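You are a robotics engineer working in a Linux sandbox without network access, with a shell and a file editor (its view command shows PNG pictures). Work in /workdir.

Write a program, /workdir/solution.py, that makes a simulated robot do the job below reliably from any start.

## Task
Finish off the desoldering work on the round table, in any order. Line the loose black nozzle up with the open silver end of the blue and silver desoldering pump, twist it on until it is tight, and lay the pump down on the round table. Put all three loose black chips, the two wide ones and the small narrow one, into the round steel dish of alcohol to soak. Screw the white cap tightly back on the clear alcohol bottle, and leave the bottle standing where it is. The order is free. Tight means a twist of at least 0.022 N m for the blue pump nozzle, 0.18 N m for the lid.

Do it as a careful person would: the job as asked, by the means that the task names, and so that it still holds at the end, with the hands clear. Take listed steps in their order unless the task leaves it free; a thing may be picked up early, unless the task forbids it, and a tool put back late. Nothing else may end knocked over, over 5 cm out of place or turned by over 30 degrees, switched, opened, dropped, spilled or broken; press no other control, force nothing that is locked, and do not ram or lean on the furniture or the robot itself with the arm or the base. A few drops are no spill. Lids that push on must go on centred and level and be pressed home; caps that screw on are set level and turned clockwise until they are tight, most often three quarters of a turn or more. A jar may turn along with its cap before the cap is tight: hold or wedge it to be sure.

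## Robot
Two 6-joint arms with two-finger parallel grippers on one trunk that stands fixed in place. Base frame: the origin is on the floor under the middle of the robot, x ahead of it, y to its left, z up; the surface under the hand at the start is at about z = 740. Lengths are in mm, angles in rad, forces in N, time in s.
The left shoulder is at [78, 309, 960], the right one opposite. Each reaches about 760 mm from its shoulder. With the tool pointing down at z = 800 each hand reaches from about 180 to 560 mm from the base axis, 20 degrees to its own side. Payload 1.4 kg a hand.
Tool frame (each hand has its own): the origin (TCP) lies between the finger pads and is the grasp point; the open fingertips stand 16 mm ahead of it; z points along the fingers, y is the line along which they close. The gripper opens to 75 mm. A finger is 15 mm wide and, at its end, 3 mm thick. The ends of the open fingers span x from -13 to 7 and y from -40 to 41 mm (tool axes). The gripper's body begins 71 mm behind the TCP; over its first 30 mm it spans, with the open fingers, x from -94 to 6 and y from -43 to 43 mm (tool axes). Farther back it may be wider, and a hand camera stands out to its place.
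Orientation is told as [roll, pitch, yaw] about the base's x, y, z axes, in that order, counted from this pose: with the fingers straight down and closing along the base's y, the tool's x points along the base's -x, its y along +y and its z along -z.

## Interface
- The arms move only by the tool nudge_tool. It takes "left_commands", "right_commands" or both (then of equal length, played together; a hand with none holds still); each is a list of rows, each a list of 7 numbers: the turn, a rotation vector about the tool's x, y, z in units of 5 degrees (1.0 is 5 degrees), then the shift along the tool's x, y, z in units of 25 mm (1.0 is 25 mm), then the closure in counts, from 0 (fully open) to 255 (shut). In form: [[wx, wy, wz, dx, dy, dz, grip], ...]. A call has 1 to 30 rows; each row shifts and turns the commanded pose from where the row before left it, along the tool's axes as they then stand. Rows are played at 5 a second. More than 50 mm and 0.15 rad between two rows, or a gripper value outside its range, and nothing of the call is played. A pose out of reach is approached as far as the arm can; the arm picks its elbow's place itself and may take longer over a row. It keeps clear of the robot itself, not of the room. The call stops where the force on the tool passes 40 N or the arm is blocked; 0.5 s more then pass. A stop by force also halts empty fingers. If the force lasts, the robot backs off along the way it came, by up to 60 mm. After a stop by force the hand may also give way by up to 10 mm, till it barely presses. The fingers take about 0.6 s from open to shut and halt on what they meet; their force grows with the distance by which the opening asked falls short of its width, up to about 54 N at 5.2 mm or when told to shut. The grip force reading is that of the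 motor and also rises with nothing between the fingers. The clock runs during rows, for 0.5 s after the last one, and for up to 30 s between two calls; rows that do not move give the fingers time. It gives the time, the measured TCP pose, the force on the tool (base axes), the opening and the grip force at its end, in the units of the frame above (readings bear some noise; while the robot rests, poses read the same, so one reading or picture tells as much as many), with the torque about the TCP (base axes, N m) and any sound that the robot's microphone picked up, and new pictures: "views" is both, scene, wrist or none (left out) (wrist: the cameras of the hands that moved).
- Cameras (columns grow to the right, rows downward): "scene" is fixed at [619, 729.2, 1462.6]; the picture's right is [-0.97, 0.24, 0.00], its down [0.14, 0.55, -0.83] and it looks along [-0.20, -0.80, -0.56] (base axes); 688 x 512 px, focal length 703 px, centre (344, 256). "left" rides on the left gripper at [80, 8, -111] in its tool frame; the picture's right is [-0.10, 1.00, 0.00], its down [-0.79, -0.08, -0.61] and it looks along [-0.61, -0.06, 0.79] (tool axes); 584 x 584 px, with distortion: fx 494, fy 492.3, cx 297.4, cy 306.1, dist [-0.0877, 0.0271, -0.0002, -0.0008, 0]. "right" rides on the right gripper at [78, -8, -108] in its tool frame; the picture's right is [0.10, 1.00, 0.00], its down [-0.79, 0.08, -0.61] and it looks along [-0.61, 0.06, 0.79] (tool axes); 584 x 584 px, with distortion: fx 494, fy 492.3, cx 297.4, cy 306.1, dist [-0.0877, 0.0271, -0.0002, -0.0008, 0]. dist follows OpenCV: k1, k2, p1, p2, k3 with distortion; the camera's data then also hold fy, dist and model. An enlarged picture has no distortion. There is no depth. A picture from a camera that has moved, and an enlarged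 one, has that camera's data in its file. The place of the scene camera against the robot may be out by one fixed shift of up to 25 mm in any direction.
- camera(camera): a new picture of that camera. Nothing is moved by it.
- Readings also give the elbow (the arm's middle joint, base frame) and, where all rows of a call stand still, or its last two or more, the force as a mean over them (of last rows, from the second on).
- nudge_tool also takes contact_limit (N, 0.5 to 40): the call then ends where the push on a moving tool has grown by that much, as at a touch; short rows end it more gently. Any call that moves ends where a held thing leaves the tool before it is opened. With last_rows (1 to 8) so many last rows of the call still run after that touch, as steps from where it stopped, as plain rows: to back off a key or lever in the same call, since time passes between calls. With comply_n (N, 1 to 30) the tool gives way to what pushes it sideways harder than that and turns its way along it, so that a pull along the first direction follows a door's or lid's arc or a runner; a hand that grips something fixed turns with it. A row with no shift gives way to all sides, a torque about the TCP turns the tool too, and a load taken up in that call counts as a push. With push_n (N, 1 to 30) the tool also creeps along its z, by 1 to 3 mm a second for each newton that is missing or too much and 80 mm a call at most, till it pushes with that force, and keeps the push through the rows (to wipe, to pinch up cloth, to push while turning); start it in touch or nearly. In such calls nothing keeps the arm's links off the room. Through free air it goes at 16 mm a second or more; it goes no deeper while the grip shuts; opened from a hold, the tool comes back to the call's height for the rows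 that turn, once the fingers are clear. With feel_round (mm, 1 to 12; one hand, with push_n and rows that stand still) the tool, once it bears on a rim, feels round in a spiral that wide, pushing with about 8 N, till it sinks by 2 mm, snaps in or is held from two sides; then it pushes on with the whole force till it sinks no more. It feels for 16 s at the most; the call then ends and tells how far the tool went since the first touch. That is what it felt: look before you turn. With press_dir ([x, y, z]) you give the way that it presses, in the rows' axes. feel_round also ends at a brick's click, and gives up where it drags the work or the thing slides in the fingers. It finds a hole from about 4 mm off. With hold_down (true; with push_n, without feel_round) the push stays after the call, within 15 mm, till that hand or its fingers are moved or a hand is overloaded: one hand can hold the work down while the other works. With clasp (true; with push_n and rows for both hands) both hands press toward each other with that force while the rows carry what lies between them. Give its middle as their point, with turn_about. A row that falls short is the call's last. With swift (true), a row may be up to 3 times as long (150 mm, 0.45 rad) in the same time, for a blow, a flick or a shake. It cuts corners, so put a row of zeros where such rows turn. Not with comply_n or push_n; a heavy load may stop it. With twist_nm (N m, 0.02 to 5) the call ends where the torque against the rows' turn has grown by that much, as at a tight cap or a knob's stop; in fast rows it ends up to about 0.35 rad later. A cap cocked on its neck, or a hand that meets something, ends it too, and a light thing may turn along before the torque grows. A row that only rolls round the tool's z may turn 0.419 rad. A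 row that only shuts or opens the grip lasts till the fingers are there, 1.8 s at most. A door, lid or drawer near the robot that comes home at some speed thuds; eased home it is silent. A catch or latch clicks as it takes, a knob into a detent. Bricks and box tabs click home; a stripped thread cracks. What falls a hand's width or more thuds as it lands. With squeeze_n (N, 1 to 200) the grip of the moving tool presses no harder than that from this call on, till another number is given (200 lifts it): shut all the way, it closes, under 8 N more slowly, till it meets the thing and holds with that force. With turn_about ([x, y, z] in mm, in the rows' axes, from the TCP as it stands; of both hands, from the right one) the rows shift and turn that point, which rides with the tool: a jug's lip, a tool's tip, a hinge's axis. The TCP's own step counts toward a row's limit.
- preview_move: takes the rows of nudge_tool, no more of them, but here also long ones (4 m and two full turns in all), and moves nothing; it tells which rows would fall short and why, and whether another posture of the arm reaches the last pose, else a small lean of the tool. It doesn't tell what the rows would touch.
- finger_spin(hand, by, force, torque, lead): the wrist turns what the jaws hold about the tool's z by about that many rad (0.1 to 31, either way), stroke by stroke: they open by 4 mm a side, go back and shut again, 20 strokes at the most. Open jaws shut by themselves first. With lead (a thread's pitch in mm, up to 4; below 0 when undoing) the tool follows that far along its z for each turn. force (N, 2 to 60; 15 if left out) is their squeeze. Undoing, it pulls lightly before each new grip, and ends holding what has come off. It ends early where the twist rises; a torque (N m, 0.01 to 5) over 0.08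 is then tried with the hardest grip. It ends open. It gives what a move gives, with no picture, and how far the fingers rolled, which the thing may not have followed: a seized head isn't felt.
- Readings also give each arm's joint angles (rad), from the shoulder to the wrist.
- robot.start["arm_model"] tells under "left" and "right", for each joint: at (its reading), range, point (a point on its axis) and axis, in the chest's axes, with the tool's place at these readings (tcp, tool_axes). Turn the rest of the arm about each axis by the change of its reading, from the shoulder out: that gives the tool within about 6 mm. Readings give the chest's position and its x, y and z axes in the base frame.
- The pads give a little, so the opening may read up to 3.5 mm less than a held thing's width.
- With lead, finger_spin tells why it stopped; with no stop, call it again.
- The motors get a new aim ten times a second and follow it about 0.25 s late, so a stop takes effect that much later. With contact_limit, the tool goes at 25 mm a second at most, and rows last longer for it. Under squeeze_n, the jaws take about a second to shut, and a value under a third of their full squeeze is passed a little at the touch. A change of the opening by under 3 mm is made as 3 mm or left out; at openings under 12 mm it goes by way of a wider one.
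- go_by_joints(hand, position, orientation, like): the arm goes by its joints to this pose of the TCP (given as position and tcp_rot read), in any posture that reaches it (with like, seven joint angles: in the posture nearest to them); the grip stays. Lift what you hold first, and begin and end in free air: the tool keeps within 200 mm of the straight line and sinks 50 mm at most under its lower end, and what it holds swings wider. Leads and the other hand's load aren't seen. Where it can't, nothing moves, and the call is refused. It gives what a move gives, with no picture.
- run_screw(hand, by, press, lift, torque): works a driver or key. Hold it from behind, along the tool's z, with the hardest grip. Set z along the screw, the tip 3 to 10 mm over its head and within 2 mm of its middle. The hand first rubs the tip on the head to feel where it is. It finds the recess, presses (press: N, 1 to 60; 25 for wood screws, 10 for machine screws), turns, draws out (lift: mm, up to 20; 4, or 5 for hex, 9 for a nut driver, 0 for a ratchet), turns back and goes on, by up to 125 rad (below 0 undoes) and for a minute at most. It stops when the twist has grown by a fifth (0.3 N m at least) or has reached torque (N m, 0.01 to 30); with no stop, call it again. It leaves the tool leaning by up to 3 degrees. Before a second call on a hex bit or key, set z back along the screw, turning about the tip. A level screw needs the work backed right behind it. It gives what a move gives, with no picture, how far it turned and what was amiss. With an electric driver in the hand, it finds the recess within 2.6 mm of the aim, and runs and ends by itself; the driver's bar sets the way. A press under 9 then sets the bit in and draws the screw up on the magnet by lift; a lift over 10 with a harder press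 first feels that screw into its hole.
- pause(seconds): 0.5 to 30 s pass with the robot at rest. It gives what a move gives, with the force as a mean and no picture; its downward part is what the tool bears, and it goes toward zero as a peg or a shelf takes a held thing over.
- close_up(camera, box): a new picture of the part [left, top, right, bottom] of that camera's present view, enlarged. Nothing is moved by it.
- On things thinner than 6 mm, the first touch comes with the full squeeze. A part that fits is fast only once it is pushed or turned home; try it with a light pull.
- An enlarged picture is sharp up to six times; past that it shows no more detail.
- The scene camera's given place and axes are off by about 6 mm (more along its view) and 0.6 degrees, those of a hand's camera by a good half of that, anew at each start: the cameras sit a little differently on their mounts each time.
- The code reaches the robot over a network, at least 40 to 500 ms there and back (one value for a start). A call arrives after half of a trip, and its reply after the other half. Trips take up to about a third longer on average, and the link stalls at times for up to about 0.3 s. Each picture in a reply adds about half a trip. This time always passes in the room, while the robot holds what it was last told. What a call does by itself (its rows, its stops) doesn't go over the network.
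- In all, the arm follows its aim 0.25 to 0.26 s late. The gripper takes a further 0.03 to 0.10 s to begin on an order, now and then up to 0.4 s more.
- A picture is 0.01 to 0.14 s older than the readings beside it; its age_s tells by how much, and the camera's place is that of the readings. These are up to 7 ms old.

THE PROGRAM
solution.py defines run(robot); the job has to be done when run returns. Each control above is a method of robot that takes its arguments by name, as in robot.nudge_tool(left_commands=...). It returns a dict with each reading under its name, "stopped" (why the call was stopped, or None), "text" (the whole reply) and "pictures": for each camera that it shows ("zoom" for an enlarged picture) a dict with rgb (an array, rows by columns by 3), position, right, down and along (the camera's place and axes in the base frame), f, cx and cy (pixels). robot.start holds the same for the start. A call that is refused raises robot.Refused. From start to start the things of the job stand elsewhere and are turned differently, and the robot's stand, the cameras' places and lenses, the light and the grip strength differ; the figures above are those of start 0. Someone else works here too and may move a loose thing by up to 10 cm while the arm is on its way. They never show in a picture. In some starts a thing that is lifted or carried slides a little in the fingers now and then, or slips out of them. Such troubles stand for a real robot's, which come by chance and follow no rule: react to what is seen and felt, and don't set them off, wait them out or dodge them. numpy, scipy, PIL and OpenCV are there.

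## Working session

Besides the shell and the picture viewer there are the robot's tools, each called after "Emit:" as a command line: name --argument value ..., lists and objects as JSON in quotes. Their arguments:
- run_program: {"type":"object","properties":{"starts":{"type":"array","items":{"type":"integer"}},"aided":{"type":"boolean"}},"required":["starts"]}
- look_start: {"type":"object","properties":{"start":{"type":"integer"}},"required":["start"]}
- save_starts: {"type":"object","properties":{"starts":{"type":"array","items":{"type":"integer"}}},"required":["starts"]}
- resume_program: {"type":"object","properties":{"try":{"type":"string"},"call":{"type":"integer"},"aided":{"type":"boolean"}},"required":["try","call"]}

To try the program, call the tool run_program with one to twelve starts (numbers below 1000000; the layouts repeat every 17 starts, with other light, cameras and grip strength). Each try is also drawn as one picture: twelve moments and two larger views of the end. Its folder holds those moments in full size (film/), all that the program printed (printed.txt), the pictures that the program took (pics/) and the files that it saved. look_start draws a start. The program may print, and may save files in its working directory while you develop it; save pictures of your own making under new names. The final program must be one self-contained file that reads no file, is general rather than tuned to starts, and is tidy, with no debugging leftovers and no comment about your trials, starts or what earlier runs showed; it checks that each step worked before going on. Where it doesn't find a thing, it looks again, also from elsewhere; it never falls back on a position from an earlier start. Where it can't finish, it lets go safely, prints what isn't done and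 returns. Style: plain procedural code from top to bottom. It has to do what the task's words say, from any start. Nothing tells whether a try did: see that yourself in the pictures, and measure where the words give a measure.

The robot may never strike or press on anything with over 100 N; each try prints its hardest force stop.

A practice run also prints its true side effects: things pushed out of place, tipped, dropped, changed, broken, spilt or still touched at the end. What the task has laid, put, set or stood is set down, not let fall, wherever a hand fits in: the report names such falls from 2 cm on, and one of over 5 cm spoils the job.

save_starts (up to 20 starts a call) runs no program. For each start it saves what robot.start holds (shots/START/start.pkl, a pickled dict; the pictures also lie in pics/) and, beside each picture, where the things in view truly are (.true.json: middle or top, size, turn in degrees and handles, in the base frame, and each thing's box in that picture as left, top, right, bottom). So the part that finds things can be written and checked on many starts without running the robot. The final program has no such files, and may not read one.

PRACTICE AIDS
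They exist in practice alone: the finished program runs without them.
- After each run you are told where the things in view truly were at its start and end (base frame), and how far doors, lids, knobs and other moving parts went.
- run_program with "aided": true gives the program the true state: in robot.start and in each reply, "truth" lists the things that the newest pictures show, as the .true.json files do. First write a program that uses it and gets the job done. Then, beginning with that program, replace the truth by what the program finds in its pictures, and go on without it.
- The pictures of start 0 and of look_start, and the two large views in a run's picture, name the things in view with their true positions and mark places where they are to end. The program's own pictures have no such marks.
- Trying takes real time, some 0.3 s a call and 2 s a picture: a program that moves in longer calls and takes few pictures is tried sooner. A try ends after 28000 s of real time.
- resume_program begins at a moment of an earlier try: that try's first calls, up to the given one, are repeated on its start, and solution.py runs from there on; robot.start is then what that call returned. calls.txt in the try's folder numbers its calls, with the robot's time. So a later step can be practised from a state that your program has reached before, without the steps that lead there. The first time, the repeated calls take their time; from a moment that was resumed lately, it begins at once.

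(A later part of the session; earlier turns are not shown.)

View /tmp/m.png

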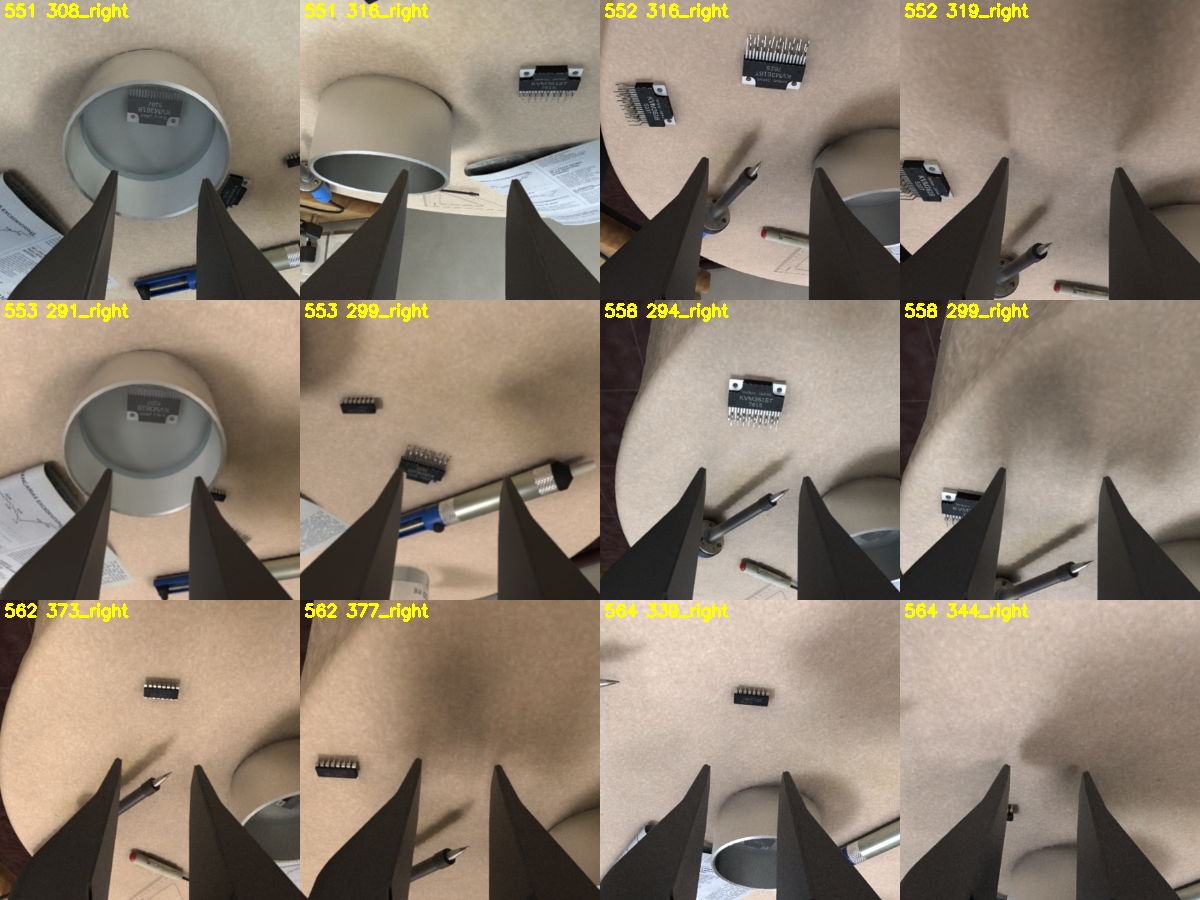

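View /tmp/e.png

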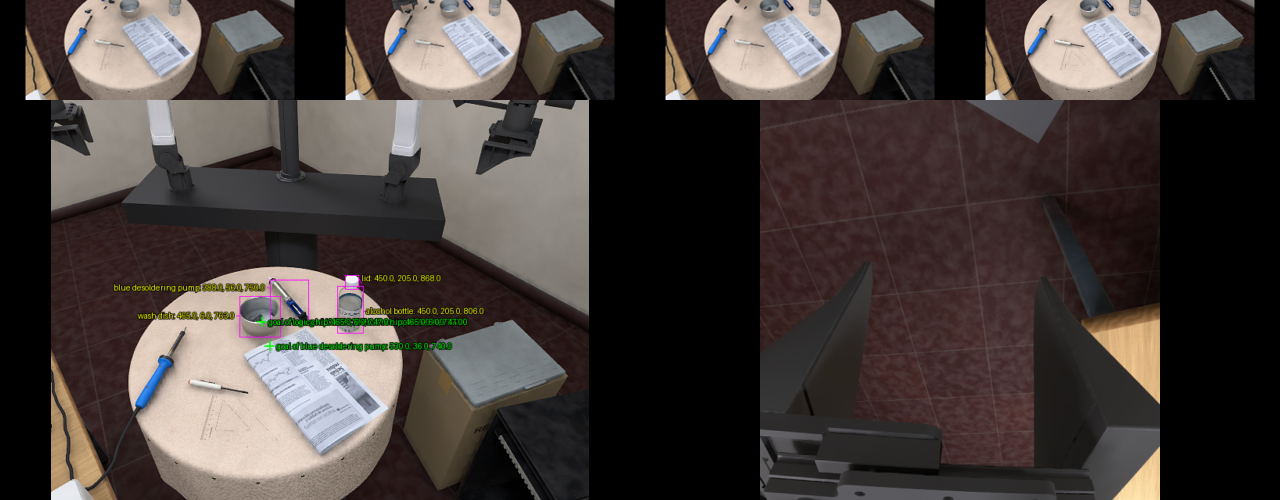

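```bash
cd /workdir; python3 -c "
import cv2,glob,numpy as np
P=sorted(glob.glob('runs/052_start564/pics/*right.png'))[-2:]
T=[cv2.resize(cv2.imread(p)[90:350,160:420],(480,480),interpolation=cv2.INTER_CUBIC) for p in P]
a=cv2.imread(sorted(glob.glob('runs/052_start564/film/*.png'))[-1])
T.append(cv2.resize(a[200:270,224:294],(480,480),interpolation=cv2.INTER_CUBIC))
cv2.imwrite('/tmp/m.png',np.hstack(T))"
```

```text
(no output)
```

View /tmp/m.png

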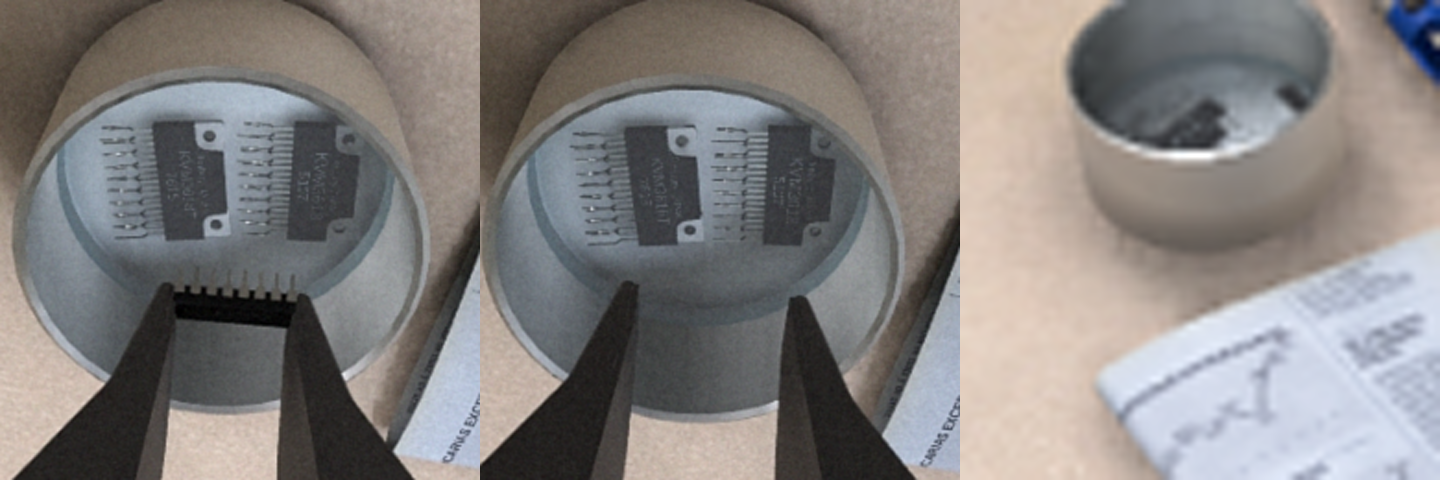

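```bash
cd /workdir; tail -8 runs/052_start564/calls.txt; cat > solution.py <<'EOF'
def run(robot):
    grip = int(255 * (1 - robot.start["right_grip_width"] / 75))
    reply = robot.nudge_tool(right_commands=[[0, 0, 0, -0.6, 0, -0.3, grip]] * 4, views="wrist")
    for thing in reply.get("truth", []):
        if "chip" in thing["name"] or "dish" in thing["name"]:
            print(thing["name"], thing.get("centre"))
EOF
```

```text
360 697.3 s nudge_tool
361 698.7 s nudge_tool
362 700.8 s nudge_tool
363 700.9 s camera
364 703.4 s nudge_tool
365 704.5 s nudge_tool
366 710.5 s nudge_tool
367 711.8 s nudge_tool
```

Emit:
resume_program --try "052_start564" --call 363 --aided true

```text
start 564: the program ran to its end; ended at 703 s after 1 calls; force stops 0; side effects: none; picture: runs/053_start564/film.png
truly, at the start (base frame, mm): alcohol bottle middle [450.0, 205.0, 806.0], turned -102.0 degrees; salvaged KVM3618T driver chip middle [406.0, -97.0, 742.0], turned -119.0 degrees; wash dish middle [465.0, 6.0, 763.0], turned 49.0 degrees; salvaged KVM3618 driver chip middle [482.0, -187.0, 742.0], turned -61.0 degrees; logic chip middle [454.0, -114.0, 743.0], turned 163.0 degrees; blue desoldering pump middle [384.0, 56.0, 750.0], turned -52.0 degrees; round table top [530.0, 36.0, 740.0], turned -45.0 degrees; blue pump nozzle middle [332.0, -49.0, 753.0], turned -45.0 degrees; blue pump release button middle [395.0, 65.0, 761.0], slid to -0.0 (shut 0.0, open 2.0); lid middle [290.0, 106.0, 748.0], turned -45.0 degrees; blue pump plunger middle [434.0, 95.0, 753.0], slid to -0.0 (shut 0.0, open 26.0); blue soldering iron middle [624.0, -161.0, 755.0], turned -97.0 degrees; white pocket screwdriver middle [650.0, -39.0, 746.0], turned 174.0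 degrees
truly, at the end (base frame, mm): alcohol bottle middle [450.0, 205.0, 806.0], turned -110.0 degrees; wash dish middle [465.0, 6.0, 763.0], turned 49.0 degrees; blue desoldering pump middle [388.0, 56.0, 750.0], turned -52.0 degrees; round table top [530.0, 36.0, 740.0], turned -45.0 degrees; blue pump plunger middle [438.0, 95.0, 753.0], slid to -0.0 (shut 0.0, open 26.0); white pocket screwdriver middle [650.0, -39.0, 746.0], turned 174.0 degrees; blue pump nozzle middle [318.0, 1.0, 750.0], turned -52.0 degrees; lid middle [450.0, 205.0, 868.0], turned 20.0 degrees; newspaper middle [621.0, 136.0, 744.0], its own corners [[462.0, 112.0, 740.0], [489.0, 82.0, 740.0], [687.0, 262.0, 740.0], [661.0, 291.0, 740.0]], 57% lying open; blue soldering iron middle [624.0, -161.0, 755.0], turned -97.0 degrees; set square middle [731.0, 3.0, 741.0], turned -45.0 degrees; blue iron cord middle [753.0, -308.0, 744.0]
truly, parts that move: blue pump release button slides from 0 (shut) to 2 (open) mm: -0 at the start, -0 to -0 on the way, -0 at the end; blue pump plunger slides from 0 (shut) to 26 (open) mm: -0 at the start, -0 to -0 on the way, -0 at the end
salvaged KVM3618T driver chip [458.0, -7.0, 746.0]
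wash dish [465.0, 6.0, 763.0]
salvaged KVM3618 driver chip [476.0, 20.0, 746.0]
logic chip [443.0, 31.0, 747.0]
```

```bash
cd /workdir; cp dev/final4.py solution.py; cmp solution.py runs/052_start564/solution.py && cmp solution.py runs/051_start546/solution.py && echo "identical to the tested file"; python3 -m py_compile solution.py && echo compiles; grep -n -E "\bopen\(|pickle|truth|imwrite|imread|np\.(load|save)|TODO|debug|start ?[0-9]|run ?0[0-9]" solution.py; grep -n -E "^(import|from) |print\(" solution.py; wc -l solution.py; cat runs/05[12]_start*/printed.txt | sort | uniq -c
```

```text
identical to the tested file
compiles
7:from itertools import product
9:import cv2
10:import numpy as np
11:from scipy.optimize import least_squares
12:from scipy.spatial import cKDTree
13:from scipy.spatial.transform import Rotation
820:def footprint(thing):
831:    taken = [(place, radius + 3) for other in others for place, radius, _ in footprint(other)]
997:    return np.array([place + radius * heading(angle) + height * UP for place, radius, top in footprint(thing)
1004:                     for place, radius, height in footprint(thing)]).reshape(-1, 5)
1907:        print(f"The {kind} that was on its way into the dish is not on the table: it is taken to lie in the dish.")
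1974:        print(f"An attempt to {name} failed: {trouble}.")
1992:            print(f"Could not take the hands away: {trouble}.")
1994:        print(f"Not done: {name}.")
1996:        print("All steps are done.")
1996 solution.py
     24 All steps are done.
      2 An attempt to put a wide chip into the dish failed: the fingers missed the wide chip.
      2 An attempt to put a wide chip into the dish failed: the wide chip is not where it was.
      2 An attempt to put the narrow chip into the dish failed: the fingers missed the narrow chip.
```

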